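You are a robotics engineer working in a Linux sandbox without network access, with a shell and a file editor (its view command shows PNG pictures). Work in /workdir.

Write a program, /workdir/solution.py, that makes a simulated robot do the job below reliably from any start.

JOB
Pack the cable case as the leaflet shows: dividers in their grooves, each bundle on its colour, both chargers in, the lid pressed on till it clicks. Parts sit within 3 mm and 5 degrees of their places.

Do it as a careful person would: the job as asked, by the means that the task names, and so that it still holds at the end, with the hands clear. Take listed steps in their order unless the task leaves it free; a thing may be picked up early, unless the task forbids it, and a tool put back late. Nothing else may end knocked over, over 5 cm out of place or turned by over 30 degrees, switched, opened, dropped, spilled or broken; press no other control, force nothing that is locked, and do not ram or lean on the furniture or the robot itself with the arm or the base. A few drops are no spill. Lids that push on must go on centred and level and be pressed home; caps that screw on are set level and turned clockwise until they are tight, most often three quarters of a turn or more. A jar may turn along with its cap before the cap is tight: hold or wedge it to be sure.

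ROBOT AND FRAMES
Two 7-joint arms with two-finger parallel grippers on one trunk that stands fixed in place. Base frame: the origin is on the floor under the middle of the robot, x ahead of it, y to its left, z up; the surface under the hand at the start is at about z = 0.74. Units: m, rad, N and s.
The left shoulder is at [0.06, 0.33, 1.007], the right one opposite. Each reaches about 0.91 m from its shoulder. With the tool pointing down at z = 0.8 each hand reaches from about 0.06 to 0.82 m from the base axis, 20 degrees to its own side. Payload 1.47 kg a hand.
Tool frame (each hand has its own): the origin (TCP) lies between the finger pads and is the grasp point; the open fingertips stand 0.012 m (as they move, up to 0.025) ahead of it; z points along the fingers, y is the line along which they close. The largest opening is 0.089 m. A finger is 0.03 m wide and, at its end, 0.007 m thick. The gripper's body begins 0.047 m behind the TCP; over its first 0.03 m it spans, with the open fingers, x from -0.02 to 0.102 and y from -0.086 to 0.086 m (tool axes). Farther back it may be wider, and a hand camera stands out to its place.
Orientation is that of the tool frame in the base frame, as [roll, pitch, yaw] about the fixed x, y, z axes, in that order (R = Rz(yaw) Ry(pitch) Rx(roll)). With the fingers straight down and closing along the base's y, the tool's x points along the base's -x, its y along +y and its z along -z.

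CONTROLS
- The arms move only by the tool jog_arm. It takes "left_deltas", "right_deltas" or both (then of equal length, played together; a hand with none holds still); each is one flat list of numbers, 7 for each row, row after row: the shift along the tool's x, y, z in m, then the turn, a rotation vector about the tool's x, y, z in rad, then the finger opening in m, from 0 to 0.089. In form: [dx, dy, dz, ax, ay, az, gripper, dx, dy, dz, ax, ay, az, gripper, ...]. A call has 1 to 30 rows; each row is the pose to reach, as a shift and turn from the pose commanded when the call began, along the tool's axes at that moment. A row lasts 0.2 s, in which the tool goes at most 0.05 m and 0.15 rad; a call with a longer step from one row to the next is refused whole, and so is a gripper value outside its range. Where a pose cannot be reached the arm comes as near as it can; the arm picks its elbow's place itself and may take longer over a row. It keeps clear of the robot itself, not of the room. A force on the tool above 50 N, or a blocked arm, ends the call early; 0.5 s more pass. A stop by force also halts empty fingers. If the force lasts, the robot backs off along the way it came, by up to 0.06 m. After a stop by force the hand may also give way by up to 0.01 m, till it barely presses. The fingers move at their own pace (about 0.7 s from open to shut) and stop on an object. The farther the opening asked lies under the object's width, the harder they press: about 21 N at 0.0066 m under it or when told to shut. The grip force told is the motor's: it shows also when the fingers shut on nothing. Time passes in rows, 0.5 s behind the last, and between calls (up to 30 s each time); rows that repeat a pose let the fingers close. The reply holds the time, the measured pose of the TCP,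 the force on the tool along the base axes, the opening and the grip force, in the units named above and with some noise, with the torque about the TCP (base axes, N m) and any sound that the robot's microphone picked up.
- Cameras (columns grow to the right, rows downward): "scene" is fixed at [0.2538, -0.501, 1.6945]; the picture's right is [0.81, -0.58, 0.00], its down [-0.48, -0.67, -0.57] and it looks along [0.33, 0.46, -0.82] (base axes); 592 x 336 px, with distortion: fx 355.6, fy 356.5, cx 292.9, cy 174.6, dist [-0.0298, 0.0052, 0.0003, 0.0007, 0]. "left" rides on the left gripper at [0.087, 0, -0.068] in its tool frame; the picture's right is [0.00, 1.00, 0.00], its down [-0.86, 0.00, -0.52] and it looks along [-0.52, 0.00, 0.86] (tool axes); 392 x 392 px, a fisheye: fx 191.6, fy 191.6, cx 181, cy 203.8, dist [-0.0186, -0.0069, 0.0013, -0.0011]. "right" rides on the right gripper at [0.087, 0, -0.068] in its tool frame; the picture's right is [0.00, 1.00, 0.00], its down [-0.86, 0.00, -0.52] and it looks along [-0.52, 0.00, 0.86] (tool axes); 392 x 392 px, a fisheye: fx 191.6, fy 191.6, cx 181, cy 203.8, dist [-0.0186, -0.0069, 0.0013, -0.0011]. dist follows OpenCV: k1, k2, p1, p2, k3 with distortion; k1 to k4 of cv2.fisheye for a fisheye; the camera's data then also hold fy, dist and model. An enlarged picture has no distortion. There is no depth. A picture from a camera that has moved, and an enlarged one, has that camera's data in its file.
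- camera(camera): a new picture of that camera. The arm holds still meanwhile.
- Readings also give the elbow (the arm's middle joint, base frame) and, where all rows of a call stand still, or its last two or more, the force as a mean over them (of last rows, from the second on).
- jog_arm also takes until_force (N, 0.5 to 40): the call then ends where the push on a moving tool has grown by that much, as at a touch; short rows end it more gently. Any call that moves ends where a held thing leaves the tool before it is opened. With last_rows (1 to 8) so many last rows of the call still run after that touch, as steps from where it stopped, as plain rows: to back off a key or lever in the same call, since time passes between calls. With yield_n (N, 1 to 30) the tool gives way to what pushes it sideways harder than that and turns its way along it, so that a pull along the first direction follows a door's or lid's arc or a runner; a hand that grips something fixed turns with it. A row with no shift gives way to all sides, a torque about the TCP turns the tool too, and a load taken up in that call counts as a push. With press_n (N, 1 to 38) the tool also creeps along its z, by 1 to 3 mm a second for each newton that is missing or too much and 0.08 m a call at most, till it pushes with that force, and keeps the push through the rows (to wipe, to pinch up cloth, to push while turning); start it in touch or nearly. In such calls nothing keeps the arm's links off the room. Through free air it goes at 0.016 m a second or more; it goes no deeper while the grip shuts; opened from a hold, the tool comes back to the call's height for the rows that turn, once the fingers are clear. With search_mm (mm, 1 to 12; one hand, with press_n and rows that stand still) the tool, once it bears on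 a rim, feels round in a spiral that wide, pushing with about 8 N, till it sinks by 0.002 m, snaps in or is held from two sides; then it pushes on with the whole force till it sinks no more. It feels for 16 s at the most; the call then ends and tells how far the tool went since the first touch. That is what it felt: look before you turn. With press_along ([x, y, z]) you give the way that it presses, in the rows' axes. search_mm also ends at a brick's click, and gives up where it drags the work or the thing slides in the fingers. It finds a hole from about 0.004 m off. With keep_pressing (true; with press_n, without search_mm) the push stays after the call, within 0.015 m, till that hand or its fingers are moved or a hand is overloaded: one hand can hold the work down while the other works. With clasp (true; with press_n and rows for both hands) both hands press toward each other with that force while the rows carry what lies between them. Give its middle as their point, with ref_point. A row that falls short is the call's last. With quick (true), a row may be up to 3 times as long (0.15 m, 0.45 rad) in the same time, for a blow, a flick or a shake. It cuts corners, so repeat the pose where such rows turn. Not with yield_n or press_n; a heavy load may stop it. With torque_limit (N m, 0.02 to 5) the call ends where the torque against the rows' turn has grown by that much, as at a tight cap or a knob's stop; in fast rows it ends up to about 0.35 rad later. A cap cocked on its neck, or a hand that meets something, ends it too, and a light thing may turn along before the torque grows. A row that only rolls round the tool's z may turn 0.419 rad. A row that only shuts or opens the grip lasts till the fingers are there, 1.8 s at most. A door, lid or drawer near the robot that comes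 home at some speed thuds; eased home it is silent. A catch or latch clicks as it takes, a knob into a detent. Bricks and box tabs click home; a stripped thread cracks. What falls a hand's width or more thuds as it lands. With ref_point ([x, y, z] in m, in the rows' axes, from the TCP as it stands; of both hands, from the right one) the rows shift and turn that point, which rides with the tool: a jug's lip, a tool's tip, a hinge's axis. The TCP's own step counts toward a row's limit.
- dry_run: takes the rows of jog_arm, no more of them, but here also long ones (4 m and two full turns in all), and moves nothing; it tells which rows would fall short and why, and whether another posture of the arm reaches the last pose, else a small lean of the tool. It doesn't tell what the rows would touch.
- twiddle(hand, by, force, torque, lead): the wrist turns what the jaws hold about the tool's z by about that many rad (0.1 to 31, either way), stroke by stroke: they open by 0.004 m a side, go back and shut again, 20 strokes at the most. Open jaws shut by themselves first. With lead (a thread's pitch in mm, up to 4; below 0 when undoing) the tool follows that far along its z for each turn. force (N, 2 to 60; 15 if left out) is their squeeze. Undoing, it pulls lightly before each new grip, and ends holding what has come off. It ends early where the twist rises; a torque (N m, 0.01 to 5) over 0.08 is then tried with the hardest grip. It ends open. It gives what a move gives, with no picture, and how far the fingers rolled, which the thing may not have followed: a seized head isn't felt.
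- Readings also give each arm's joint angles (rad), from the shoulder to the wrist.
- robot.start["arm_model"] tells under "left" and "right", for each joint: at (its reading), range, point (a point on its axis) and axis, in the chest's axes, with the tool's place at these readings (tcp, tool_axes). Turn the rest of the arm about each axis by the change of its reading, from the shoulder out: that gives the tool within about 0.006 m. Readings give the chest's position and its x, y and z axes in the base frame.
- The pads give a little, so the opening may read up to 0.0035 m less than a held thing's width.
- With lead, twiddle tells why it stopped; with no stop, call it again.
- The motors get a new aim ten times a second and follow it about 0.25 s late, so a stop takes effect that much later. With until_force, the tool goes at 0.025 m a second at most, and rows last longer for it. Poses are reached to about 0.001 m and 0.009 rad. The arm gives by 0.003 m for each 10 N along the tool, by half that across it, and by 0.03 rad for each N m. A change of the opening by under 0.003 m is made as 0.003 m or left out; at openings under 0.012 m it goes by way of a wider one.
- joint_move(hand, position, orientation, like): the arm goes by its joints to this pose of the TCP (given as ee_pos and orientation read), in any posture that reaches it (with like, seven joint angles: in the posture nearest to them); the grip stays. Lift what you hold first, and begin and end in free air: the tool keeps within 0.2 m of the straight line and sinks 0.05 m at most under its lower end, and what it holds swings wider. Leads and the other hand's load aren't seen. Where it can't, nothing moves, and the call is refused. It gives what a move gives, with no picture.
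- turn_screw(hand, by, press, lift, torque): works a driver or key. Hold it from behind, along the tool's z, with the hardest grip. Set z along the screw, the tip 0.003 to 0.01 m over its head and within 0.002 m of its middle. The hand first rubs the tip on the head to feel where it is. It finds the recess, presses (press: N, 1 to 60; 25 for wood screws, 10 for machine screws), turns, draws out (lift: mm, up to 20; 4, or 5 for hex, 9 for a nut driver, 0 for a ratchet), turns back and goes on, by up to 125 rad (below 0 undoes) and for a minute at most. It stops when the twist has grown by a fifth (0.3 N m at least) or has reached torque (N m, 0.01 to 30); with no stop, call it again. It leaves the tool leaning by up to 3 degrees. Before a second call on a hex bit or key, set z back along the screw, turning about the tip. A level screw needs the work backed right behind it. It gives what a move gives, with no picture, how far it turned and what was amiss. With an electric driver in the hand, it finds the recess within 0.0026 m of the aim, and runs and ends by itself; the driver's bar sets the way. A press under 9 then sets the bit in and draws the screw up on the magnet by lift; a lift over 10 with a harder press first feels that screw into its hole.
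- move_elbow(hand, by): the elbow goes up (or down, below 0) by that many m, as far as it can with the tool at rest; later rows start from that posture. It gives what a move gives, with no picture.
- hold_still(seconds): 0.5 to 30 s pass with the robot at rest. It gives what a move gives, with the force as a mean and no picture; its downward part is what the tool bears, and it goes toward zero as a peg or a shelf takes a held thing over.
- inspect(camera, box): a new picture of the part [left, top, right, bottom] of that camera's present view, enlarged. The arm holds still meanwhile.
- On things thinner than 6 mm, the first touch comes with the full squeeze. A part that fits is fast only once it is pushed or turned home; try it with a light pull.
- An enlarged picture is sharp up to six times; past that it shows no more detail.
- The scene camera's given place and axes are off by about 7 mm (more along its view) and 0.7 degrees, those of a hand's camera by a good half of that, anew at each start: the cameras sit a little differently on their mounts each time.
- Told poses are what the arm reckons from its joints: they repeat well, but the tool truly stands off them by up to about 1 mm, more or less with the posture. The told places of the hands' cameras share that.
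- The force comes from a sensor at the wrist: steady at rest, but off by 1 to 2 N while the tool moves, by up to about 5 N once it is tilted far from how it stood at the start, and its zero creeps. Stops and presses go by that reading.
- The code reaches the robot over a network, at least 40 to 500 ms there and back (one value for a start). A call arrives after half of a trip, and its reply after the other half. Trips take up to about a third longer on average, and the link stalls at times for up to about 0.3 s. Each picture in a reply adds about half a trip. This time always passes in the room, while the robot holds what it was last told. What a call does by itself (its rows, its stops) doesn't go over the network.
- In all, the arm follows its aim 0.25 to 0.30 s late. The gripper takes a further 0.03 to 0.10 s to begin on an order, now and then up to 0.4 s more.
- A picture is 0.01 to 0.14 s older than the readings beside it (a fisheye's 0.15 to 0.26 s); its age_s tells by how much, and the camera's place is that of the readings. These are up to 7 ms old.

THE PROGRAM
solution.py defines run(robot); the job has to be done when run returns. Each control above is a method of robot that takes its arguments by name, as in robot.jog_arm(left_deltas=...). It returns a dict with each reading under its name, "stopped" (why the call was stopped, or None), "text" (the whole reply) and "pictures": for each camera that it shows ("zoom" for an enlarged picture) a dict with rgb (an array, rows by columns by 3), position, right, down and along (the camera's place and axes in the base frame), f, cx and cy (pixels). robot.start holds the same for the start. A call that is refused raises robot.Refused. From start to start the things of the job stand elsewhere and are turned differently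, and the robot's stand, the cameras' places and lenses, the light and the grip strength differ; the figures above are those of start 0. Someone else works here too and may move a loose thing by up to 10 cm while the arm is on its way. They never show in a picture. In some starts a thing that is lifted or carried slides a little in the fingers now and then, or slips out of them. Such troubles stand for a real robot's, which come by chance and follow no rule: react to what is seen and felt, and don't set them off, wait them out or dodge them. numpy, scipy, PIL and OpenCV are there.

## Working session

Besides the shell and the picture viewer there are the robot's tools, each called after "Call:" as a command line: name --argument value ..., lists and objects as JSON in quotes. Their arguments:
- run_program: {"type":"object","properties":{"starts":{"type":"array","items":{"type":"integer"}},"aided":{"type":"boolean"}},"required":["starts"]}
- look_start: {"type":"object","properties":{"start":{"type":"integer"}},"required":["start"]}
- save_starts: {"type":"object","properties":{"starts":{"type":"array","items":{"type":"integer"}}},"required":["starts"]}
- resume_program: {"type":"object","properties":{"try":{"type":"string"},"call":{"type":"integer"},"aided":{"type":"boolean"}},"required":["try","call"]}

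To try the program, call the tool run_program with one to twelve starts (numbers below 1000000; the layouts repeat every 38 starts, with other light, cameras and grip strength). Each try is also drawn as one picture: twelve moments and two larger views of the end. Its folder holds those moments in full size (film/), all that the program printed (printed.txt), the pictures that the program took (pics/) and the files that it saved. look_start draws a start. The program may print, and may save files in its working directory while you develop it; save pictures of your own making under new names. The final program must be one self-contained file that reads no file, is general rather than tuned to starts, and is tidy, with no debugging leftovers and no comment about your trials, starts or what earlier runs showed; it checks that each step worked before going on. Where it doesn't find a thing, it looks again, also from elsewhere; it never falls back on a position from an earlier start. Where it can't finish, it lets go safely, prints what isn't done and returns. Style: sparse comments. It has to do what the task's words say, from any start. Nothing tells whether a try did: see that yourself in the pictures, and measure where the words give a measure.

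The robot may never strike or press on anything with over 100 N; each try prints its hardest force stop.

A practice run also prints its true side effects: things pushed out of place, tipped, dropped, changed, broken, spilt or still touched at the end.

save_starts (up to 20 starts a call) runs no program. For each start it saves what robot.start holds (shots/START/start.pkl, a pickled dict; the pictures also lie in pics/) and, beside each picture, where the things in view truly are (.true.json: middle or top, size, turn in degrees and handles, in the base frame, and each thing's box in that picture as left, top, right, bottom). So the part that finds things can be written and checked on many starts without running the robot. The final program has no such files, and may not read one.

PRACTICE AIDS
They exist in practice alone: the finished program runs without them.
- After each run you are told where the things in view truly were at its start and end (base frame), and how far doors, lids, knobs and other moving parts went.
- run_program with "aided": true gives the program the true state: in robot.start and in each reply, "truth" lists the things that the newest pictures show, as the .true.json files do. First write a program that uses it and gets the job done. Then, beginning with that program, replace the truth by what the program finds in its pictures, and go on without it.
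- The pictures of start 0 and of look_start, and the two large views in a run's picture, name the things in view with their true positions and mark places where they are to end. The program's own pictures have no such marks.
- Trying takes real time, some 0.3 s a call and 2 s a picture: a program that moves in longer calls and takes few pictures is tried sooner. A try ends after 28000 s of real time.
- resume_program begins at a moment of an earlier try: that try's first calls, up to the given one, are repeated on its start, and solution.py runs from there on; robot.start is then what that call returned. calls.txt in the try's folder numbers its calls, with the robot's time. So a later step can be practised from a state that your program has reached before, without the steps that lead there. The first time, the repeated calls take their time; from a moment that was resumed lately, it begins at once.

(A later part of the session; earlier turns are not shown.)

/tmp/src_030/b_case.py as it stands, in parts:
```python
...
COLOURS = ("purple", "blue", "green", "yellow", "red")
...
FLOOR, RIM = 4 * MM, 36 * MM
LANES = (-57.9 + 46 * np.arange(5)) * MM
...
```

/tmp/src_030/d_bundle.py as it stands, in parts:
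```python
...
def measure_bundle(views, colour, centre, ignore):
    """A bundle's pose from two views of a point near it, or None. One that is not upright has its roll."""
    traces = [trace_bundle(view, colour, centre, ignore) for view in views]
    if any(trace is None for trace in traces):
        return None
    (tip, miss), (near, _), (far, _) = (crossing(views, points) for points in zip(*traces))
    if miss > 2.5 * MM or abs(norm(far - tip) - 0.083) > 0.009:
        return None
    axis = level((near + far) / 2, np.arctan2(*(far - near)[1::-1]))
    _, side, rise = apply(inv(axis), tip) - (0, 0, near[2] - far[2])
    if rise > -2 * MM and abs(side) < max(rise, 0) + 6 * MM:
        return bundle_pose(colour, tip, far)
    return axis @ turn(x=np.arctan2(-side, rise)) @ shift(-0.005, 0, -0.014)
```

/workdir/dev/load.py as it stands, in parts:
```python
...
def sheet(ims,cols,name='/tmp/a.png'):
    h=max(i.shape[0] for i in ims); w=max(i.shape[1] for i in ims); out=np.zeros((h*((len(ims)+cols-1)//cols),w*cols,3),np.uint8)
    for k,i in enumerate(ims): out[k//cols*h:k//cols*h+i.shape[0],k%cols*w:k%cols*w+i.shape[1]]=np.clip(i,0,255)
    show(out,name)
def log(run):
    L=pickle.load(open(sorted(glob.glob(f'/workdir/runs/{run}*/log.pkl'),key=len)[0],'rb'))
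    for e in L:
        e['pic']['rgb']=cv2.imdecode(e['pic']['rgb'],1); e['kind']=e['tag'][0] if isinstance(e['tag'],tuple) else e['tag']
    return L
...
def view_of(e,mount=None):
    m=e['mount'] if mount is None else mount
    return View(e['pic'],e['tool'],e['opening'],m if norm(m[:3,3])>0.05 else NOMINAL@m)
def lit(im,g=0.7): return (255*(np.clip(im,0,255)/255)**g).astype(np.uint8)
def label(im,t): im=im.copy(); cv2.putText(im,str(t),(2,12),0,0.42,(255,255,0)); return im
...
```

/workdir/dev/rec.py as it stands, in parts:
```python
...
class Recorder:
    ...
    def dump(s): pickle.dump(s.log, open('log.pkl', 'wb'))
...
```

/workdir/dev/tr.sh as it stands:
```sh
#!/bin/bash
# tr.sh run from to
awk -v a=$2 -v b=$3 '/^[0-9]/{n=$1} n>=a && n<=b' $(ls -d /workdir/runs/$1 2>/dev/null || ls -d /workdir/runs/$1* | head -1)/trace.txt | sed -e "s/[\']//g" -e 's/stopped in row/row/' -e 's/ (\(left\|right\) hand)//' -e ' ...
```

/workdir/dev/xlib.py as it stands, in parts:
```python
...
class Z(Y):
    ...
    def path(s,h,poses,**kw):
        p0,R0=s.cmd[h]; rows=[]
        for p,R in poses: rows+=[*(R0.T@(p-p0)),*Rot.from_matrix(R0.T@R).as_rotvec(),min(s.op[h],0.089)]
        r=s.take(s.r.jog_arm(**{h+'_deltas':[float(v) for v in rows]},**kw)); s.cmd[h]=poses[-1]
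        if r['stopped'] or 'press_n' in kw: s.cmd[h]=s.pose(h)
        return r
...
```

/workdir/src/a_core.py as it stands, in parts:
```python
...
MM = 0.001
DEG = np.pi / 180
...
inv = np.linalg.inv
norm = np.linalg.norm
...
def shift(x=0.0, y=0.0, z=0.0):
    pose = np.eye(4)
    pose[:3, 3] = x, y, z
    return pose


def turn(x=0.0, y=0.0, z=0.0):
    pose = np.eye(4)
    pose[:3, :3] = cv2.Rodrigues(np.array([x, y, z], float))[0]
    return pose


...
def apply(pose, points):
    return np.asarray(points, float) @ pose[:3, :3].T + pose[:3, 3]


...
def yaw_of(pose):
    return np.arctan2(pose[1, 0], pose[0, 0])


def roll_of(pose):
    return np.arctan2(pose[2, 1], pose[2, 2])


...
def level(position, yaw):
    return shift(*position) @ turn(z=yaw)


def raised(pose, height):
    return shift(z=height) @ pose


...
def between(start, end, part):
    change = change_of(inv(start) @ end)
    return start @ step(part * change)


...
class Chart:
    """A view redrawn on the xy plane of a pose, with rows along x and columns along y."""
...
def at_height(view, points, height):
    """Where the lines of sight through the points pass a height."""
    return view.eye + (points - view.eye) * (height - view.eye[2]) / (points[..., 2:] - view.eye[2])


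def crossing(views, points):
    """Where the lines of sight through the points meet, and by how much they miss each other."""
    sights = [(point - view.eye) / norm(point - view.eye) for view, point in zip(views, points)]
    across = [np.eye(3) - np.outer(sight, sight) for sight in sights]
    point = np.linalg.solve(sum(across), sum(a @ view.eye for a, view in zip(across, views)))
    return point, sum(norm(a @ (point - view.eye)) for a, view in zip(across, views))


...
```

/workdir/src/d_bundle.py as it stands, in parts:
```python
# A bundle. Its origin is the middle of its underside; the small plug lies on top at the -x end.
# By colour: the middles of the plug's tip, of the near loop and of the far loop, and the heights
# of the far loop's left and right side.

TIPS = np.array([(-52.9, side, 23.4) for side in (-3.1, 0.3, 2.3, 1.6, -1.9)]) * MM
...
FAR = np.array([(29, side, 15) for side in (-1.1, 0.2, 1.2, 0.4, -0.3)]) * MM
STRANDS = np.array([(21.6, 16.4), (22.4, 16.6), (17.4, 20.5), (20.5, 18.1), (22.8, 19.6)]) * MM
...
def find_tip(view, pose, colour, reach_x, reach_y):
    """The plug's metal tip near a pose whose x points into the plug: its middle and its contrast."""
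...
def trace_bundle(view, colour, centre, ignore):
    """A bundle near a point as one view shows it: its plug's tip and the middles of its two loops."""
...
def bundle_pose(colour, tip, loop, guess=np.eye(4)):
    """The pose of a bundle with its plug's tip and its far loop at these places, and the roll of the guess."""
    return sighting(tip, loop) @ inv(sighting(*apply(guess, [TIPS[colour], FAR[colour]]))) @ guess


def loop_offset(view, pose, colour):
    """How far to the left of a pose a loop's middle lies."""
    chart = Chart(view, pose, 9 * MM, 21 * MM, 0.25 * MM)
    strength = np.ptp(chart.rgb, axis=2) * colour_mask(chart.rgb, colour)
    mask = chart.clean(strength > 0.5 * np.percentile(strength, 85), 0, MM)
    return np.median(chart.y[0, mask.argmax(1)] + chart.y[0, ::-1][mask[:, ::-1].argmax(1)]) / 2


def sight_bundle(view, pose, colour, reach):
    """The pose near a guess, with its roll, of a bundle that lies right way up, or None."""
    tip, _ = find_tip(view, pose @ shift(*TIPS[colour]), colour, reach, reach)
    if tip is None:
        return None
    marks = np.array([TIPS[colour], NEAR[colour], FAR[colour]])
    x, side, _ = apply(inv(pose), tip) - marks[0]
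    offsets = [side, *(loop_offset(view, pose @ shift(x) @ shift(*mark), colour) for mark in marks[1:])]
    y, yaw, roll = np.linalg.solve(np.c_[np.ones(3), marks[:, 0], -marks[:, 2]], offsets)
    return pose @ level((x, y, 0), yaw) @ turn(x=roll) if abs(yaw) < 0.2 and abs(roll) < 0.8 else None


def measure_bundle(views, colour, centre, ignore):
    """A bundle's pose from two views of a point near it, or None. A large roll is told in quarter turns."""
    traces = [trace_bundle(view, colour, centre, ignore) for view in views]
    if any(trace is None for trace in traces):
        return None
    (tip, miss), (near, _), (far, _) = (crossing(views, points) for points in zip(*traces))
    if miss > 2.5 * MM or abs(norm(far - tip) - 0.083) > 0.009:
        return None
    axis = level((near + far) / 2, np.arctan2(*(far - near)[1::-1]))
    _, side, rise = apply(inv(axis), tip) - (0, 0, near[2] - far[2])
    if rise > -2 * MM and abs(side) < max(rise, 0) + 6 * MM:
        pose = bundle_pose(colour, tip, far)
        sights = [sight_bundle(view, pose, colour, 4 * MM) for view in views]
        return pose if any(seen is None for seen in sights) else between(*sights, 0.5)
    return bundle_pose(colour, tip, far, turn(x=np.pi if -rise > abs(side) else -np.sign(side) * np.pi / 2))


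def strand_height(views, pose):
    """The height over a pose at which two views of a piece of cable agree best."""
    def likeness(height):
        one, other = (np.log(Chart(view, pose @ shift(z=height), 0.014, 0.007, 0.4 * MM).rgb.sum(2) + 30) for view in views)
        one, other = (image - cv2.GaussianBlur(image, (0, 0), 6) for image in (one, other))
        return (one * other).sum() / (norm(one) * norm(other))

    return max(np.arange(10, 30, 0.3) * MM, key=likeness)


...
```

Call:
run_program --starts '[35,28,3,4,12,23]' --aided true

```text
start 35: the program ran to its end; ended at 63 s after 41 calls; force stops 0; side effects: none; picture: runs/036_start35/film.png
truly, at the start (base frame, m): case divider middle [0.51, -0.09, 0.766], turned -90.0 degrees; case divider middle [0.546, -0.09, 0.766], turned -90.0 degrees; case divider middle [0.582, -0.09, 0.766], turned -90.0 degrees; case divider middle [0.618, -0.09, 0.766], turned -90.0 degrees; cable bundle middle [0.716, 0.471, 0.761], turned 3.0 degrees; cable bundle middle [0.654, 0.564, 0.758], turned -38.0 degrees; cable bundle middle [0.519, 0.575, 0.757], turned -149.0 degrees; cable bundle middle [0.563, 0.389, 0.761], turned -6.0 degrees; cable bundle middle [0.716, 0.402, 0.761], turned 0.0 degrees; travel charger middle [0.758, -0.063, 0.759], turned 37.0 degrees; travel charger middle [0.684, -0.145, 0.759], turned 134.0 degrees; case lid middle [0.718, 0.19, 0.762], turned -90.0 degrees; cable case middle [0.545, 0.19, 0.766], turned -90.0 degrees; orange t-shirt middle [0.537, -0.335, 0.767], its own corners (two of the hem, then the upper outer ends) [[0.528, -0.374, 0.746], [0.546, -0.388, 0.745], [0.628, -0.342, 0.746], [0.458, -0.431, 0.745]], the middle of its top edge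 [0.489, -0.331, 0.745], 25% lying open; laundry basket middle [0.55, -0.342, 0.76], turned -90.0 degrees; green work board middle [0.628, 0.19, 0.75], turned -90.0 degrees
truly, at the end (base frame, m): case divider middle [0.51, -0.09, 0.766], turned -90.0 degrees; case divider middle [0.546, -0.09, 0.766], turned -90.0 degrees; case divider middle [0.582, -0.09, 0.766], turned -90.0 degrees; case divider middle [0.618, -0.09, 0.766], turned -90.0 degrees; cable bundle middle [0.716, 0.471, 0.761], turned 3.0 degrees; cable bundle middle [0.654, 0.564, 0.758], turned -38.0 degrees; cable bundle middle [0.519, 0.575, 0.757], turned -149.0 degrees; cable bundle middle [0.563, 0.389, 0.761], turned -6.0 degrees; cable bundle middle [0.716, 0.402, 0.761], turned 0.0 degrees; travel charger middle [0.758, -0.063, 0.759], turned 37.0 degrees; travel charger middle [0.684, -0.145, 0.759], turned 134.0 degrees; case lid middle [0.718, 0.19, 0.762], turned -90.0 degrees; orange t-shirt middle [0.537, -0.335, 0.767], its own corners (two of the hem, then the upper outer ends) [[0.528, -0.374, 0.746], [0.546, -0.388, 0.745], [0.628, -0.342, 0.746], [0.458, -0.431, 0.745]], the middle of its top edge [0.489, -0.331, 0.745], 25% lying open; laundry basket middle [0.55, -0.342, 0.76], turned -90.0 degrees; cable case middle [0.545, 0.19, 0.766], turned -90.0 degrees; green work board middle [0.628, 0.19, 0.75], turned -90.0 degrees
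calibrate: the right arm has no way there
  # at 26
calibrate: the right arm has no way there
  # at 28
calibrate: the right arm has no way there
  # at 30
calibrate: the right arm has no way there
  # at 32
calibrate: the right arm has no way there
  # at 34
calibrate: the right arm has no way there
  # at 36
calibrate: the right arm has no way there
  # at 38
GAVE UP the right arm has no way there
probes 
0:

start 28: the program ran to its end; ended at 1384 s after 1016 calls; force stops 0; side effects: none; picture: runs/036_start28/film.png
truly, at the start (base frame, m): case divider middle [0.51, -0.19, 0.766], turned -90.0 degrees; case divider middle [0.546, -0.19, 0.766], turned -90.0 degrees; case divider middle [0.582, -0.19, 0.766], turned -90.0 degrees; case divider middle [0.618, -0.19, 0.766], turned -90.0 degrees; cable bundle middle [0.716, 0.371, 0.761], turned 3.0 degrees; cable bundle middle [0.567, 0.319, 0.761], turned 140.0 degrees; cable bundle middle [0.719, 0.473, 0.757], turned -37.0 degrees; cable bundle middle [0.544, 0.519, 0.752], turned 178.0 degrees; cable bundle middle [0.716, 0.302, 0.761], turned 0.0 degrees; travel charger middle [0.73, -0.143, 0.759], turned 137.0 degrees; travel charger middle [0.766, -0.219, 0.759], turned -118.0 degrees; case lid middle [0.718, 0.09, 0.762], turned -90.0 degrees; cable case middle [0.545, 0.09, 0.766], turned -90.0 degrees; green work board middle [0.628, 0.09, 0.75], turned -90.0 degrees; orange t-shirt middle [0.537, -0.435, 0.767], its own corners (two of the hem, then the upper outer ends) [[0.528, -0.474, 0.746], [0.546, -0.488, 0.745], [0.628, -0.442, 0.746], [0.458, -0.531, 0.745]], the middle of its top edge [0.488, -0.431, 0.745], 25% lying open; laundry basket middle [0.55, -0.442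, 0.76], turned -90.0 degrees
truly, at the end (base frame, m): case divider middle [0.549, 0.195, 0.767], turned 180.0 degrees; case divider middle [0.548, 0.103, 0.767], turned 180.0 degrees; case divider middle [0.548, 0.056, 0.767], turned 180.0 degrees; case divider middle [0.549, 0.149, 0.767], turned 180.0 degrees; cable bundle middle [0.549, 0.218, 0.765], turned -1.0 degrees; cable bundle middle [0.548, 0.172, 0.765], turned 1.0 degrees; cable bundle middle [0.547, 0.126, 0.765], turned 1.0 degrees; cable bundle middle [0.545, 0.082, 0.765], turned 0.0 degrees; cable bundle middle [0.716, 0.302, 0.761], turned 0.0 degrees; travel charger middle [0.73, -0.143, 0.759], turned 137.0 degrees; travel charger middle [0.766, -0.219, 0.759], turned -118.0 degrees; case lid middle [0.718, 0.09, 0.762], turned -90.0 degrees; cable case middle [0.548, 0.092, 0.766], turned -90.0 degrees; green work board middle [0.628, 0.09, 0.75], turned -90.0 degrees; orange t-shirt middle [0.537, -0.435, 0.767], its own corners (two of the hem, then the upper outer ends) [[0.528, -0.474, 0.746], [0.546, -0.488, 0.745], [0.628, -0.442, 0.746], [0.458, -0.531, 0.745]], the middle of its top edge [0.488, -0.431, 0.745], 25% lying open; laundry basket middle [0.55, -0.442, 0.76], turned -90.0 degrees
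lay_bundle: it is no longer where it was
  # at 310
  # slid 356 cable bundle [-11.  -0. 104.] tilt 77 op 0.0
  # slid 357 cable bundle [ -1.  -0. -60.] tilt 77 op 0.0476
  # slid 358 cable bundle [  0.  -0. -40.] tilt 77 op 0.0476
  # slid 361 cable bundle [  0.   0. 100.] tilt 77 op 0.048
  # slid 362 cable bundle [240. 113. 100.] tilt 0 op 0.048
  # slid 364 cable bundle [-252. -112. -196.] tilt 62 op 0.0316
lay_bundle: the bundle does not stay on its place
  # at 497
lay_bundle: the bundle does not stay on its place
  # at 601
lay_bundle: the bundle does not stay on its place
  # at 703
lay_bundle: the bundle does not stay on its place
  # at 807
lay_bundle: the bundle does not stay on its place
  # at 911
lay_bundle: the bundle does not stay on its place
  # at 1013
GAVE UP the bundle does not stay on its place
probes 11111111
8: bun(-3,2,0,0,t0)!!

start 3: the program ran to its end; ended at 703 s after 550 calls; force stops 0; side effects: none; picture: runs/036_start3/film.png
truly, at the start (base frame, m): case divider middle [0.51, -0.34, 0.766], turned -90.0 degrees; case divider middle [0.546, -0.34, 0.766], turned -90.0 degrees; case divider middle [0.582, -0.34, 0.766], turned -90.0 degrees; case divider middle [0.618, -0.34, 0.766], turned -90.0 degrees; cable bundle middle [0.716, 0.221, 0.761], turned 3.0 degrees; cable bundle middle [0.705, 0.29, 0.761], turned -2.0 degrees; cable bundle middle [0.601, 0.319, 0.757], turned 73.0 degrees; cable bundle middle [0.523, 0.162, 0.761], turned 151.0 degrees; cable bundle middle [0.684, 0.152, 0.761], turned -4.0 degrees; travel charger middle [0.668, -0.272, 0.759], turned -103.0 degrees; travel charger middle [0.688, -0.403, 0.759], turned -94.0 degrees; case lid middle [0.718, -0.06, 0.762], turned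 -90.0 degrees; cable case middle [0.544, -0.06, 0.766], turned -90.0 degrees; green work board middle [0.628, -0.06, 0.75], turned -90.0 degrees
truly, at the end (base frame, m): case divider middle [0.549, 0.044, 0.767], turned 180.0 degrees; case divider middle [0.549, -0.002, 0.767], turned 180.0 degrees; case divider middle [0.549, -0.048, 0.767], turned 180.0 degrees; case divider middle [0.548, -0.094, 0.767], turned 180.0 degrees; cable bundle middle [0.548, 0.067, 0.765], turned -1.0 degrees; cable bundle middle [0.547, 0.021, 0.765], turned 0.0 degrees; cable bundle middle [0.394, -0.059, 0.752], turned 92.0 degrees; cable bundle middle [0.523, 0.162, 0.761], turned 151.0 degrees; cable bundle middle [0.684, 0.152, 0.761], turned -4.0 degrees; travel charger middle [0.668, -0.272, 0.759], turned -103.0 degrees; travel charger middle [0.688, -0.403, 0.759], turned -94.0 degrees; case lid middle [0.718, -0.06, 0.762], turned -90.0 degrees; cable case middle [0.548, -0.059, 0.766], turned -90.0 degrees; green work board middle [0.628, -0.06, 0.75], turned -90.0 degrees; orange t-shirt middle [0.537, -0.585, 0.767], its own corners (two of the hem, then the upper outer ends) [[0.528, -0.624, 0.746], [0.546, -0.638, 0.745], [0.628, -0.592, 0.746], [0.458, -0.681, 0.745]], the middle of its top edge [0.488, -0.581, 0.745], 25% lying open; laundry basket middle [0.55, -0.592, 0.76], turned -90.0 degrees
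lay_bundle: it is no longer where it was
  # at 270
lay_bundle: it is no longer where it was
  # at 316
lay_bundle: it is no longer where it was
  # at 394
lay_bundle: it is no longer where it was
  # at 437
lay_bundle: it is no longer where it was
  # at 476
lay_bundle: it lies out of reach
  # at 508
lay_bundle: it is no longer where it was
  # at 547
GAVE UP it is no longer where it was
probes 113111
6:

start 4: the program ran to its end; ended at 681 s after 505 calls; force stops 0; side effects: none; picture: runs/036_start4/film.png
truly, at the start (base frame, m): case divider middle [0.51, -0.24, 0.766], turned -90.0 degrees; case divider middle [0.546, -0.24, 0.766], turned -90.0 degrees; case divider middle [0.582, -0.24, 0.766], turned -90.0 degrees; case divider middle [0.618, -0.24, 0.766], turned -90.0 degrees; cable bundle middle [0.716, 0.321, 0.761], turned 3.0 degrees; cable bundle middle [0.764, 0.421, 0.758], turned -79.0 degrees; cable bundle middle [0.592, 0.418, 0.757], turned -140.0 degrees; cable bundle middle [0.585, 0.254, 0.761], turned 162.0 degrees; cable bundle middle [0.716, 0.252, 0.761], turned 0.0 degrees; travel charger middle [0.678, -0.214, 0.759], turned -83.0 degrees; travel charger middle [0.668, -0.288, 0.759], turned 113.0 degrees; case lid middle [0.718, 0.04, 0.762], turned -90.0 degrees; cable case middle [0.545, 0.04, 0.766], turned -90.0 degrees; green work board middle [0.628, 0.04, 0.75], turned -90.0 degrees; orange t-shirt middle [0.537, -0.485, 0.767], its own corners (two of the hem, then the upper outer ends) [[0.528, -0.524, 0.746], [0.546, -0.538, 0.745], [0.628, -0.492, 0.746], [0.458, -0.581, 0.745]], the middle of its top edge [0.488, -0.481, 0.745], 25% lying open; laundry basket middle [0.55, -0.492, 0.76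], turned -90.0 degrees
truly, at the end (base frame, m): case divider middle [0.547, 0.142, 0.767], turned 180.0 degrees; case divider middle [0.547, 0.004, 0.767], turned 180.0 degrees; case divider middle [0.547, 0.05, 0.767], turned 180.0 degrees; case divider middle [0.547, 0.096, 0.767], turned 180.0 degrees; cable bundle middle [0.547, 0.165, 0.765], turned -2.0 degrees; cable bundle middle [0.547, 0.119, 0.765], turned 0.0 degrees; cable bundle middle [0.592, 0.418, 0.757], turned -140.0 degrees; cable bundle middle [0.585, 0.254, 0.761], turned 162.0 degrees; cable bundle middle [0.716, 0.252, 0.761], turned 0.0 degrees; travel charger middle [0.678, -0.214, 0.759], turned -83.0 degrees; travel charger middle [0.668, -0.288, 0.759], turned 113.0 degrees; case lid middle [0.718, 0.04, 0.762], turned -90.0 degrees; cable case leaflet middle [0.914, 0.285, 0.873], turned -90.0 degrees; orange t-shirt middle [0.537, -0.485, 0.767], its own corners (two of the hem, then the upper outer ends) [[0.528, -0.524, 0.746], [0.546, -0.538, 0.745], [0.628, -0.492, 0.746], [0.458, -0.581, 0.745]], the middle of its top edge [0.488, -0.481, 0.745], 25% lying open; laundry basket middle [0.55, -0.492, 0.76], turned -90.0 degrees; green work board middle [0.628, 0.04, 0.75], turned -90.0 degrees
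lay_bundle: it is no longer where it was
  # at 277
lay_bundle: it is no longer where it was
  # at 315
lay_bundle: it is no longer where it was
  # at 353
lay_bundle: it lies out of reach
  # at 388
lay_bundle: it is no longer where it was
  # at 426
lay_bundle: it is no longer where it was
  # at 464
lay_bundle: it is no longer where it was
  # at 502
GAVE UP it is no longer where it was
probes 111111
1: lid(0,0,-29,0,t0)!!

start 12: the program ran to its end; ended at 688 s after 531 calls; force stops 0; side effects: none; picture: runs/036_start12/film.png
truly, at the start (base frame, m): case divider middle [0.51, -0.19, 0.766], turned -90.0 degrees; case divider middle [0.546, -0.19, 0.766], turned -90.0 degrees; case divider middle [0.582, -0.19, 0.766], turned -90.0 degrees; case divider middle [0.618, -0.19, 0.766], turned -90.0 degrees; cable bundle middle [0.716, 0.371, 0.761], turned 3.0 degrees; cable bundle middle [0.729, 0.454, 0.761], turned -8.0 degrees; cable bundle middle [0.537, 0.463, 0.757], turned -109.0 degrees; cable bundle middle [0.585, 0.337, 0.761], turned -4.0 degrees; cable bundle middle [0.716, 0.302, 0.761], turned 0.0 degrees; travel charger middle [0.744, -0.169, 0.759], turned -132.0 degrees; travel charger middle [0.715, -0.235, 0.759], turned -85.0 degrees; case lid middle [0.718, 0.09, 0.762], turned -90.0 degrees; cable case middle [0.545, 0.09, 0.766], turned -90.0 degrees; orange t-shirt middle [0.537, -0.435, 0.767], its own corners (two of the hem, then the upper outer ends) [[0.528, -0.474, 0.746], [0.546, -0.488, 0.745], [0.628, -0.442, 0.746], [0.458, -0.531, 0.745]], the middle of its top edge [0.488, -0.431, 0.745], 25% lying open; laundry basket middle [0.55, -0.442, 0.76], turned -90.0 degrees; green work board middle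 [0.628, 0.09, 0.75], turned -90.0 degrees
truly, at the end (base frame, m): case divider middle [0.548, 0.148, 0.767], turned 180.0 degrees; case divider middle [0.548, 0.193, 0.767], turned 0.0 degrees; case divider middle [0.547, 0.056, 0.767], turned 180.0 degrees; case divider middle [0.547, 0.102, 0.767], turned 180.0 degrees; cable bundle middle [0.548, 0.218, 0.765], turned -1.0 degrees; cable bundle middle [0.547, 0.171, 0.765], turned 1.0 degrees; cable bundle middle [0.537, 0.463, 0.757], turned -109.0 degrees; cable bundle middle [0.585, 0.337, 0.761], turned -4.0 degrees; cable bundle middle [0.716, 0.302, 0.761], turned 0.0 degrees; travel charger middle [0.744, -0.169, 0.759], turned -132.0 degrees; travel charger middle [0.715, -0.235, 0.759], turned -85.0 degrees; case lid middle [0.718, 0.09, 0.762], turned -90.0 degrees; orange t-shirt middle [0.537, -0.435, 0.767], its own corners (two of the hem, then the upper outer ends) [[0.528, -0.474, 0.746], [0.546, -0.488, 0.745], [0.628, -0.442, 0.746], [0.458, -0.531, 0.745]], the middle of its top edge [0.488, -0.431, 0.745], 25% lying open; laundry basket middle [0.55, -0.442, 0.76], turned -90.0 degrees; cable case leaflet middle [0.914, 0.335, 0.873], turned -90.0 degrees; cable case middle [0.547, 0.091, 0.766], turned -90.0 degrees
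lay_bundle: the left arm fell short
  # at 180
lay_bundle: it is no longer where it was
  # at 308
lay_bundle: it is no longer where it was
  # at 346
lay_bundle: it is no longer where it was
  # at 383
lay_bundle: it lies out of reach
  # at 417
lay_bundle: it is no longer where it was
  # at 454
lay_bundle: it is no longer where it was
  # at 491
lay_bundle: it is no longer where it was
  # at 528
GAVE UP it is no longer where it was
probes 111111
6:

start 23: the program ran to its end; ended at 556 s after 387 calls; force stops 0; side effects: none; picture: runs/036_start23/film.png
truly, at the start (base frame, m): case divider middle [0.51, -0.19, 0.766], turned -90.0 degrees; case divider middle [0.546, -0.19, 0.766], turned -90.0 degrees; case divider middle [0.582, -0.19, 0.766], turned -90.0 degrees; case divider middle [0.618, -0.19, 0.766], turned -90.0 degrees; cable bundle middle [0.716, 0.371, 0.761], turned 3.0 degrees; cable bundle middle [0.671, 0.482, 0.755], turned 2.0 degrees; cable bundle middle [0.524, 0.452, 0.76], turned -43.0 degrees; cable bundle middle [0.561, 0.325, 0.761], turned -5.0 degrees; cable bundle middle [0.716, 0.302, 0.761], turned 0.0 degrees; travel charger middle [0.748, -0.158, 0.759], turned 96.0 degrees; travel charger middle [0.46, -0.221, 0.76], turned -99.0 degrees; case lid middle [0.718, 0.09, 0.762], turned -90.0 degrees; orange t-shirt middle [0.537, -0.435, 0.767], its own corners (two of the hem, then the upper outer ends) [[0.528, -0.474, 0.746], [0.546, -0.488, 0.745], [0.628, -0.442, 0.746], [0.458, -0.531, 0.745]], the middle of its top edge [0.488, -0.431, 0.745], 25% lying open; laundry basket middle [0.55, -0.442, 0.76], turned -90.0 degrees; cable case middle [0.545, 0.09, 0.766], turned -90.0 degrees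; green work board middle [0.628, 0.09, 0.75], turned -90.0 degrees
truly, at the end (base frame, m): case divider middle [0.548, 0.148, 0.767], turned 180.0 degrees; case divider middle [0.548, 0.194, 0.767], turned 180.0 degrees; case divider middle [0.548, 0.056, 0.767], turned 180.0 degrees; case divider middle [0.548, 0.102, 0.767], turned 180.0 degrees; cable bundle middle [0.548, 0.217, 0.765], turned -2.0 degrees; cable bundle middle [0.671, 0.482, 0.755], turned 2.0 degrees; cable bundle middle [0.524, 0.453, 0.76], turned -43.0 degrees; cable bundle middle [0.561, 0.325, 0.761], turned -5.0 degrees; cable bundle middle [0.716, 0.302, 0.761], turned 0.0 degrees; travel charger middle [0.748, -0.158, 0.759], turned 96.0 degrees; travel charger middle [0.459, -0.221, 0.76], turned -99.0 degrees; case lid middle [0.718, 0.09, 0.762], turned -90.0 degrees; orange t-shirt middle [0.537, -0.435, 0.767], its own corners (two of the hem, then the upper outer ends) [[0.528, -0.474, 0.746], [0.546, -0.488, 0.745], [0.628, -0.442, 0.746], [0.458, -0.531, 0.745]], the middle of its top edge [0.488, -0.431, 0.745], 25% lying open; laundry basket middle [0.55, -0.442, 0.76], turned -90.0 degrees; cable case leaflet middle [0.914, 0.335, 0.873], turned -90.0 degrees; cable case middle [0.548, 0.091, 0.766], turned -90.0 degrees
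  # slid 86 case divider [-3.  0.  4.] tilt 6 op 0.0027
lay_bundle: the left arm has no way there
  # at 204
lay_bundle: the left arm has no way there
  # at 234
lay_bundle: the left arm has no way there
  # at 264
lay_bundle: the left arm has no way there
  # at 294
lay_bundle: the left arm has no way there
  # at 324
lay_bundle: the left arm has no way there
  # at 354
lay_bundle: the left arm has no way there
  # at 384
GAVE UP the left arm has no way there
probes 11111
5:
```

```bash
cd /workdir; grep -h "note lane" runs/036_*/trace.txt | awk '{c=$3; $1=$2=$3=""; a[c]=a[c] $0} END{for(k in a) print k, a[k]}' | tr -s ' ' | cut -c1-600; dev/tr.sh 036_start28 392 425 | grep -v "swing" | cut -c1-150; dev/tr.sh 036_start23 196 205 | cut -c1-120;  dev/tr.sh 036_start12 175 183 | cut -c1-150
```

```text
1 [ 0.1 -0.5 3.5 -30.6] [ -0. -0.2 3.3 -29.5] [ 0.8 0.1 3.4 -31.7] [ 0.2 0.2 3.2 -31.1] [ 0.8 0.8 2.8 -30.1] [ 1.1 0.7 2.7 -30.6] [ 1. 1.4 2.8 -30.1] [ 0.7 1.4 2.8 -29. ] [ 1.1 1. 3.2 -29. ] [ 0.7 1.6 3.2 -27.9] [ 0.4 1.7 3.4 -27.3] [ 0.6 3.1 1. -1. ] [ -0. -1.2 3.7 -30.6] [ -0.4 -0.8 3.6 -30.6] [ 0.2 -0.6 3.6 -30.1] [ -0.3 -0. 3.5 -30.1] [ -0.1 0.3 3.4 -28.4] [ -0.5 0.5 3.8 -30.1] [ -0.5 0.6 3.6 -29. ] [ -0.7 0.7 3.8 -28.4] [ -0.4 0.8 3.9 -28.4] [ -0.4 0.8 4. -27.3] [ -0.6 1.1 4.2 -27.9] [-0.4 2.8 1.8 -0.2] [ -0.4 -1.1 4. -30.1] [ -0. -0.5 4. -30.6] [ -0.5 -0. 4. -29.5] [ -0.2 0.1 3.7 -29. ] 
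2 [ 0.5 1.2 1.9 -1.9]
3 [-1. 0.2 2.3 -5. ] [ 0.3 0.7 2.4 -4.3] [-0.9 0.4 0.8 -2.1] [ 0.3 0.9 1.5 -4.3]
4 [0.8 1.8 0.7 0.2] [-0.2 0.6 -0.2 0.2] [0.1 0.5 0.6 1. ] [-0.9 0.1 -0. -2.6] [-0.1 0.9 -0.2 -0.5]

392 t615.2 glide.play left [-52.9 80.2 96.6] F[0.2, -0.5, -0.1] el0.24,-1.4 op0.0112 g27.8 | bundle [28.8 0.9 55.4] yaw -1.0 tilt 3
393 t616.3 move.play left [-52.9 80.2 96.4] F[-0.2, -0.5, -0.1] el0.24,-1.4 op0.0112 g27.5 | bundle [28.9 0.9 55.3] yaw -1.0 tilt 3 | note bundle [ -0
395 t618.3 glide.play left [-53.3 -12.3 96.9] F[0.1, -0.6, 0.0] el0.19,-1.2 op0.0112 g27.9 | bundle [28.8 1.3 55.8] yaw 0.0 tilt 3
396 t619.3 move.play left [-53.1 -12.1 97. ] F[-0.2, -0.4, 0.2] el0.19,-1.2 op0.0112 g27.8 | bundle [28.6 0.5 55.8] yaw 0.0 tilt 3
398 t621.0 move.play left [-52.8 -11.9 87.4] F[0.0, -0.7, 0.0] el0.19,-1.1 op0.0112 g28.1 | bundle [28.1 0.6 56. ] yaw 0.0 tilt 3
399 t625.8 probe.feel left [-53. -12.2 62.6] F[0.0, -0.6, 0.1] el0.18,-1.0 op0.0112 g27.9 | bundle [28.7 1.3 55.4] yaw 0.0 tilt 3
400 t626.8 probe.feel left [-52.9 -11.9 60.3] F[-0.2, -0.7, 0.1] el0.18,-1.0 op0.0112 g28.0 | bundle [28.1 1.6 56. ] yaw 0.0 tilt 3 | probe 1
401 t629.1 lower_bundle.feel left [-52.6 -11.8 51.9] F[-0.1, -0.7, 1.9] el0.17,-0.9 op0.0112 g27.9 | bundle [28.1 0.7 55.5] yaw 0.0 tilt 3
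402 t630.5 release.grip left [-53. -11.4 51.5] F[0.2, -0.4, 0.2] el0.17,-0.9 op0.014 g0.2 | bundle [28.1 1. 56.2] yaw -1.0 tilt 0
403 t632.5 move.play left [-52.9 -11.7 67.7] F[-0.2, -0.3, -0.2] el0.18,-1.0 op0.014 g0.1 
404 t633.9 move.play left [-53.2 -11.5 97.5] F[0.0, -0.6, -0.2] el0.19,-1.2 op0.03 g0.1 
405 t635.0 move.play left [-53.3 -11.5 116.8] F[-0.1, -0.6, 0.0] el0.20,-1.3 op0.0 g21.7 
409 t640.7 move.play left [-63.1 46.8 93.4] F[-0.2, -0.5, 0.1] el0.30,-0.1 op0.0 g21.4 
412 t642.5 move.play left [-62.9 -19.4 93.3] F[-0.2, -0.2, 0.2] el0.28,-0.0 op0.0 g21.3 | note lane 1 [ 0.1 -0.5 3.5 -30.6]
414 t643.9 move.play left [-63.1 -19. 116.9] F[-0.2, -0.4, 0.0] el0.28,-0.0 op0.0 g21.3 
416 t646.7 move.play left [ 33.2 -19.2 77.4] F[-0.1, -0.8, 0.0] el0.25,-0.0 op0.0 g21.5 
417 t649.4 poke.feel left [ 33.4 -19.3 54.7] F[-0.2, -0.6, 0.2] el0.24,-0.1 op0.0 g21.4 
418 t651.4 poke.feel left [ 33.4 -19.7 51.2] F[-0.2, -0.7, 1.2] el0.24,-0.1 op0.0 g21.7 row 6: TOUCH 
419 t653.0 move.play left [ 33.2 -19.3 86.1] F[0.3, -0.5, 0.1] el0.25,-0.0 op0.0 g21.0 
420 t654.3 move.play left [ 33.6 -19.4 116.4] F[0.0, -0.6, 0.3] el0.26,-0.0 op0.0 g20.7 
422 t657.1 move.play left [-63.5 46.9 92.8] F[-0.2, -0.7, 0.2] el0.30,0.1 op0.0 g21.4 
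425 t658.8 move.play left [-63.5 -19.5 93.2] F[-0.1, -0.5, 0.3] el0.28,0.1 op0.0 g21.6 | note lane 1 [ -0. -0.2 3.3 -29.5]

196 t343.8 travel.swing left [ 8.3 299.4 192.2] F[-0.6, 0.5, 0.1] el0.34,-0.2 op0.0 g21.6 
197 t344.9 move.play left [ 7.6 298. 192.2] F[-0.5, 0.2, -0.2] el0.34,-0.2 op0.0 g21.5 
199 t346.7 travel.swing left [ 69.1 329.6 116.9] F[-0.8, 0.4, -0.6] el0.35,-0.0 op0.0 g21.6 
200 t347.9 move.play left [ 69.2 329.8 114.7] F[-0.6, 0.4, -0.3] el0.35,-0.0 op0.0 g21.7 
202 t349.4 travel.swing left [ 46.6 417.3 117.4] F[-0.6, 0.6, -0.3] el0.37,-0.0 op0.0 g21.2 
203 t350.6 move.play left [ 47.2 416.9 114.9] F[-0.6, 0.3, -0.2] el0.37,-0.0 op0.0 g21.0 
205 t352.3 move.play left [ 47.5 417. 117.4] F[-0.6, 0.3, -0.2] el0.37,-0.0 op0.0207 g0.0 

175 t281.9 take.grip left [114.6 275.9 47.5] F[-0.6, 0.8, 0.6] el0.35,0.0 op0.0112 g21.5 
176 t283.9 move.play left [114.8 275.1 91.6] F[-0.5, 1.2, 0.2] el0.35,0.1 op0.0112 g21.8 | bundle [29.1 -1. 56.8] yaw 3.0 tilt 0
177 t284.9 move.play left [114.9 274.9 95.4] F[-0.9, 1.0, -0.1] el0.35,0.1 op0.0112 g21.4 | bundle [29.2 -1.2 56.6] yaw 3.0 tilt 0
178 t287.7 glide.play left [-55.8 215.3 92.6] F[-2.4, -0.2, -3.8] el0.34,-0.1 op0.0112 g21.9 | bundle [28.5 -1.5 56.5] yaw 0.0 tilt 1
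179 t288.9 move.play left [-50.1 218.3 102.8] F[-0.7, 1.1, 3.2] el0.34,-0.1 op0.0112 g22.1 | bundle [29. -1.1 56.4] yaw 0.0 tilt 1
181 t293.3 glide.play left [113.2 275.1 94.4] F[-0.4, 0.7, 0.0] el0.36,0.2 op0.0112 g21.7 | bundle [26.9 -1.4 58.3] yaw 3.0 tilt 4
182 t294.5 move.play left [115. 274.5 71. ] F[-0.6, 0.6, 0.1] el0.36,0.1 op0.0112 g22.5 | bundle [26.8 -2.1 58.9] yaw 3.0 tilt 4
183 t298.9 put_down.feel left [114.4 275. 47.6] F[-0.5, 0.9, 0.8] el0.36,0.1 op0.0112 g22.0 row 19: TOUCH | bundle [28.9 -1.6 56.3] yaw 3.0 tilt 0
```

```bash
cd /workdir && cat > /tmp/t31.py <<'E'
exec(open('/workdir/dev/load.py').read())
ign=lambda chart: np.zeros(chart.x.shape,bool)
ims=[]
for run,lo,hi in (('036_start3',225,316),('036_start4',235,315),('036_start12',280,346),('036_start28',285,310)):
  prev=None; pose=None
  for e in log(run):
    if not lo<=e['n']<=hi or 'take_bundle' not in e['stack'] or e['pic'].get('model'): continue
    v=view_of(e); t=max([t for t in e['truth'] if t['name']=='cable bundle'],key=lambda t:t['tilt']); c=np.array(t['centre'])+(0,0,0.003); col=1 if t['tilt']>90 else 2
    d=lambda p: None if p is None else np.r_[(apply(p,(0,0,0.013))-t['centre'])*1000,yaw_of(p)/DEG-t['yaw'],roll_of(p)/DEG,-np.arcsin(p[2,0])/DEG].round(0)
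    if 'stereo' in e['stack']:
        if prev is None: prev=v; continue
        pose=measure_bundle([prev,v],col,c,ign); prev=None; print(run,e['n'],'stereo',t['tilt'],d(pose))
    elif pose is not None:
        points = apply(pose, [TIPS[col], FAR[col], (0, 0, 0.014)]); tr=trace_bundle(v,col,points[2],ign)
        s=None if tr is None else bundle_pose(col, at_height(v, tr[0], points[0, 2]), at_height(v, tr[2], points[1, 2]), pose)
        s2=None if s is None or col==1 else sight_bundle(v,s,col,4*MM)
        print('   ',e['n'],'sight',d(s),d(s2)); 
        if len(ims)<10: ims.append(label(lit(Chart(v,pose@shift(z=0.015)@turn(z=np.pi),0.066,0.026,0.4*MM).rgb),e['n']))
        pose=s2 if s2 is not None else pose
sheet(ims,10)
E
python3 /tmp/t31.py
```

```text
036_start3 259 stereo 20 [-1.  1.  1. -1. 27.  2.]
    270 sight [  -1.   -7.    0. -183.   27.    4.] [  -3.   -6.   -3. -180.   -3.    2.]
036_start3 292 stereo 20 None
036_start3 305 stereo 20 [-1.  1.  1. -1. 27.  3.]
    316 sight None None
036_start4 270 stereo 31 [-3.  1. -0.  3. -0. -8.]
    277 sight [-2.  2. -0.  3. -0. -8.] None
036_start4 297 stereo 31 None
036_start4 308 stereo 31 [-3.  1. -0.  3. -0. -7.]
    315 sight [-1.  2. -0.  3. -0. -7.] None
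036_start12 301 stereo 22 [-2.  0.  1.  2. -0. -9.]
    308 sight [-1.  1.  0.  2. -0. -8.] [ 2.  1. -2. -2. 34. -8.]
036_start12 328 stereo 22 None
036_start12 339 stereo 22 [-2.  0.  1.  2. -0. -8.]
    346 sight [-2.  1.  1.  2. -0. -8.] [ 0.  1. -0. -0. 23. -8.]
036_start28 304 stereo 167 [ -1.  -0.  -2.   1. 180.   7.]
    310 sight [ 24.  -2.  -2.   1. 180.   7.] None
```

View /tmp/a.png

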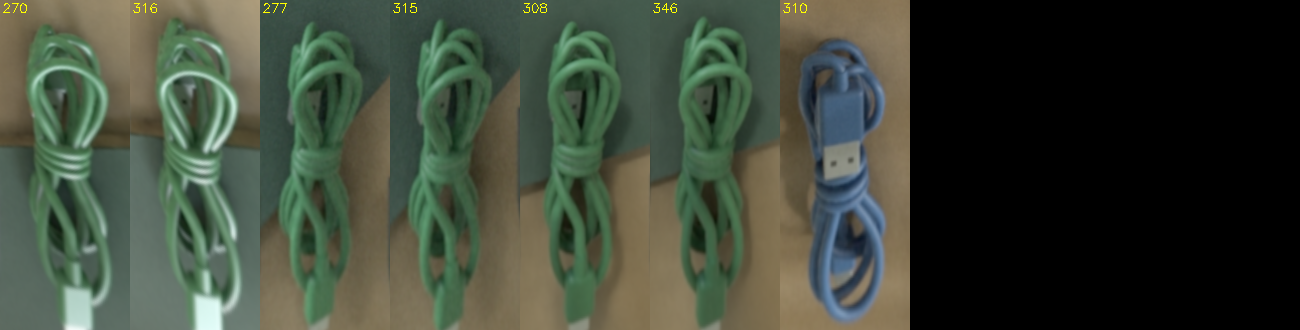

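```bash
cd /workdir && cat > /tmp/t32.py <<'E'
exec(open('/workdir/dev/load.py').read())
out=[]
for run in sorted(os.listdir('runs')):
    if run[:3]<'034' or not os.path.exists(f'runs/{run}/log.pkl'): continue
    L=[e for e in log(run) if e['pic'].get('model') is None and (e['kind']=='pair' or 'examine_lane' in e['stack'])]
    step_=3 if run[:3]=='034' else 2; cnt={}
    for i in range(0,len(L)-1,step_):
        e=L[i]; V=[view_of(x) for x in L[i:i+2]]; y=apply(inv(e['case']),(V[0].eye+V[1].eye)/2)[1]; c=int(np.abs(LANES-y).argmin())
        if not e['truth']: continue
        p=apply(e['case'],(0,LANES[c],0.017)); t=min([t for t in e['truth'] if t['name']=='cable bundle'],key=lambda t:norm(p-t['centre']))
        if norm(p-t['centre'])>0.02: continue
        key=(c,t['tilt']); cnt[key]=cnt.get(key,0)+1
        if cnt[key]>2: continue
        out.append(dict(run=run,n=e['n'],c=c,t=t,V=V,seat=e['case']@shift(0,LANES[c],FLOOR)))
pickle.dump(out,open('/tmp/lanes.pkl','wb')); print(len(out))
E
python3 /tmp/t32.py; cat > /tmp/t33.py <<'E'
exec(open('/workdir/dev/load.py').read())
D=pickle.load(open('/tmp/lanes.pkl','rb'))
def likeness(views,pose,hx,hy):
    one, other = (np.log(Chart(view, pose, hx, hy, 0.4 * MM).rgb.sum(2) + 30) for view in views)
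    one, other = (image - cv2.GaussianBlur(image, (0, 0), 6) for image in (one, other))
    return (one * other).sum() / (norm(one) * norm(other))
zs=np.arange(8,30,0.4)*MM; rows=[]
for d in sorted(D,key=lambda d:(d['c'],d['t']['tilt'])):
    c,V,seat=d['c'],d['V'],d['seat']
    tips=[find_tip(v,seat@shift(*TIPS[c]),c,11*MM,11*MM)[0] for v in V]
    x,ts,rise=apply(inv(seat),crossing(V,tips)[0])-TIPS[c]
    fs=np.mean([loop_offset(v,seat@shift(x)@shift(*FAR[c]),c) for v in V])
    cur=[[likeness(V,seat@shift(x+xx,FAR[c,1]+fs+y,z+rise),hx,0.007) for z in zs] for xx,hx in ((0.028,0.014),) for y in (0.009,-0.009)]
    im=np.hstack([np.array(k) for k in cur])[None].repeat(5,0); im=cv2.resize(np.float32(np.clip(im,0,0.8)/0.8*255),None,fx=6,fy=3,interpolation=0)
    rows.append(label(np.hstack([np.zeros((15,190)),im])[...,None].repeat(3,2).astype(np.uint8),f"{d['run'][:3]}{d['run'][9:]} {COLOURS[c][:3]} t{d['t']['tilt']} r{rise*1000:.1f}"))
sheet(rows,1)
E
python3 /tmp/t33.py
```

```text
35
```

View /tmp/a.png

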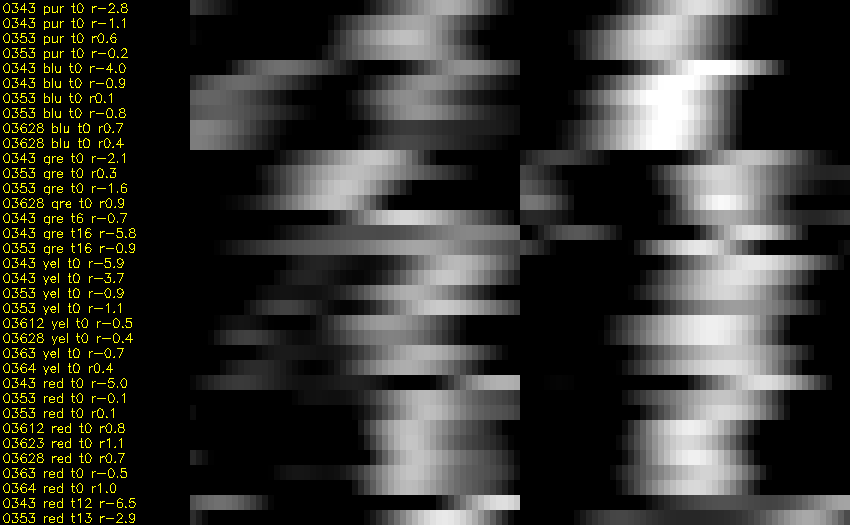

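```bash
cd /workdir && python3 - <<'E'
p='src/d_bundle.py'; s=open(p).read()
a=s.index('def sight_bundle('); b=s.index('def measure_bundle(')
s=s[:a]+s[b:]
s=s.replace('''        pose = bundle_pose(colour, tip, far)
        sights = [sight_bundle(view, pose, colour, 4 * MM) for view in views]
        return pose if any(seen is None for seen in sights) else between(*sights, 0.5)
''','''        return bundle_pose(colour, tip, far)
''').replace("A large roll is told in quarter turns","Its roll is told in quarter turns")
s=s.replace('''# By colour: the middles of the plug's tip, of the near loop and of the far loop, and the heights
# of the far loop's left and right side.''','''# By colour: the middles of the plug's tip and of the far loop, and the heights of that loop's two sides.''')
import re
s=re.sub(r'NEAR = .*\n','',s)
a=s.index('def loop_offset('); b=s.index('def measure_bundle(')
lo=s[a:b]; s=s[:a]+s[b:]
s=s[:s.index('def strand_height(')]+lo+'''def strand_rise(views, pose):
    """The height over a pose at which two views of a piece of cable agree best."""
    def likeness(rise):
        one, other = (np.log(Chart(view, raised(pose, rise), 0.014, 0.007, 0.4 * MM).rgb.sum(2) + 30) for view in views)
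        one, other = (image - cv2.GaussianBlur(image, (0, 0), 6) for image in (one, other))
        return (one * other).sum() / (norm(one) * norm(other))

    return max(np.linspace(-6, 6, 41) * MM, key=likeness)


def bundle_roll(views, pose, colour):
    """How far a bundle near a pose is rolled and raised, from two views across it."""
    left, right = (strand_rise(views, pose @ shift(0.028, FAR[colour, 1] + side, height))
                   for side, height in zip((0.009, -0.009), STRANDS[colour]))
    return np.arctan((left - right) / 0.024), (left + right) / 2


def bundle_in_lane(views, seat, colour):
    """A bundle's pose in the frame of its seat, from two views across the lane, or None."""
    tips = [find_tip(view, seat @ shift(*TIPS[colour]), colour, 11 * MM, 11 * MM)[0] for view in views]
    if any(tip is None for tip in tips):
        return None
    x, tip_side, _ = apply(inv(seat), np.mean(tips, 0)) - TIPS[colour]
    far_side = np.mean([loop_offset(view, seat @ shift(x) @ shift(*FAR[colour]), colour) for view in views])
    roll, rise = bundle_roll(views, seat @ shift(x, far_side), colour)
    yaw = (far_side - tip_side - 0.008 * roll) / 0.082
    return level((x, far_side - 0.029 * yaw, 0.015), yaw) @ turn(x=roll) @ shift(z=-0.015) if abs(rise) < 4 * MM else None
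'''
open(p,'w').write(s)
E
cat > /tmp/t34.py <<'E'
exec(open('/workdir/dev/load.py').read())
D=pickle.load(open('/tmp/lanes.pkl','rb'))
_b=bundle_roll
def bundle_roll(*a):
    global last; last=_b(*a); return last
for c in range(5):
  o=[]
  for d in sorted(D,key=lambda d:d['t']['tilt']):
    if d['c']==c:
        e=bundle_in_lane(d['V'],d['seat'],c); o.append(f"t{d['t']['tilt']}:{last[0]/DEG:.0f}/{last[1]*1000:.1f}"+('N' if e is None else ''))
  print(COLOURS[c],*o)
E
python3 /tmp/t34.py
```

```text
purple t0:0/0.6 t0:0/0.3 t0:0/1.2 t0:1/0.6
blue t0:-1/0.1 t0:-1/0.6 t0:-2/0.4 t0:-2/0.1 t0:-2/1.3 t0:-2/0.7
green t0:0/0.6 t0:2/1.3 t0:-1/-0.8 t0:-2/1.3 t6:9/2.4 t16:13/0.1 t16:15/1.6
yellow t0:-1/-0.1 t0:1/0.7 t0:-4/1.9 t0:-1/3.1 t0:-5/1.1 t0:-4/1.3 t0:-1/2.7 t0:-4/2.9
red t0:4/0.1 t0:-2/1.0 t0:-2/1.3 t0:1/0.4 t0:1/0.7 t0:1/0.7 t0:-2/-0.2 t0:-1/0.7 t12:-10/1.5 t13:-13/1.8
```

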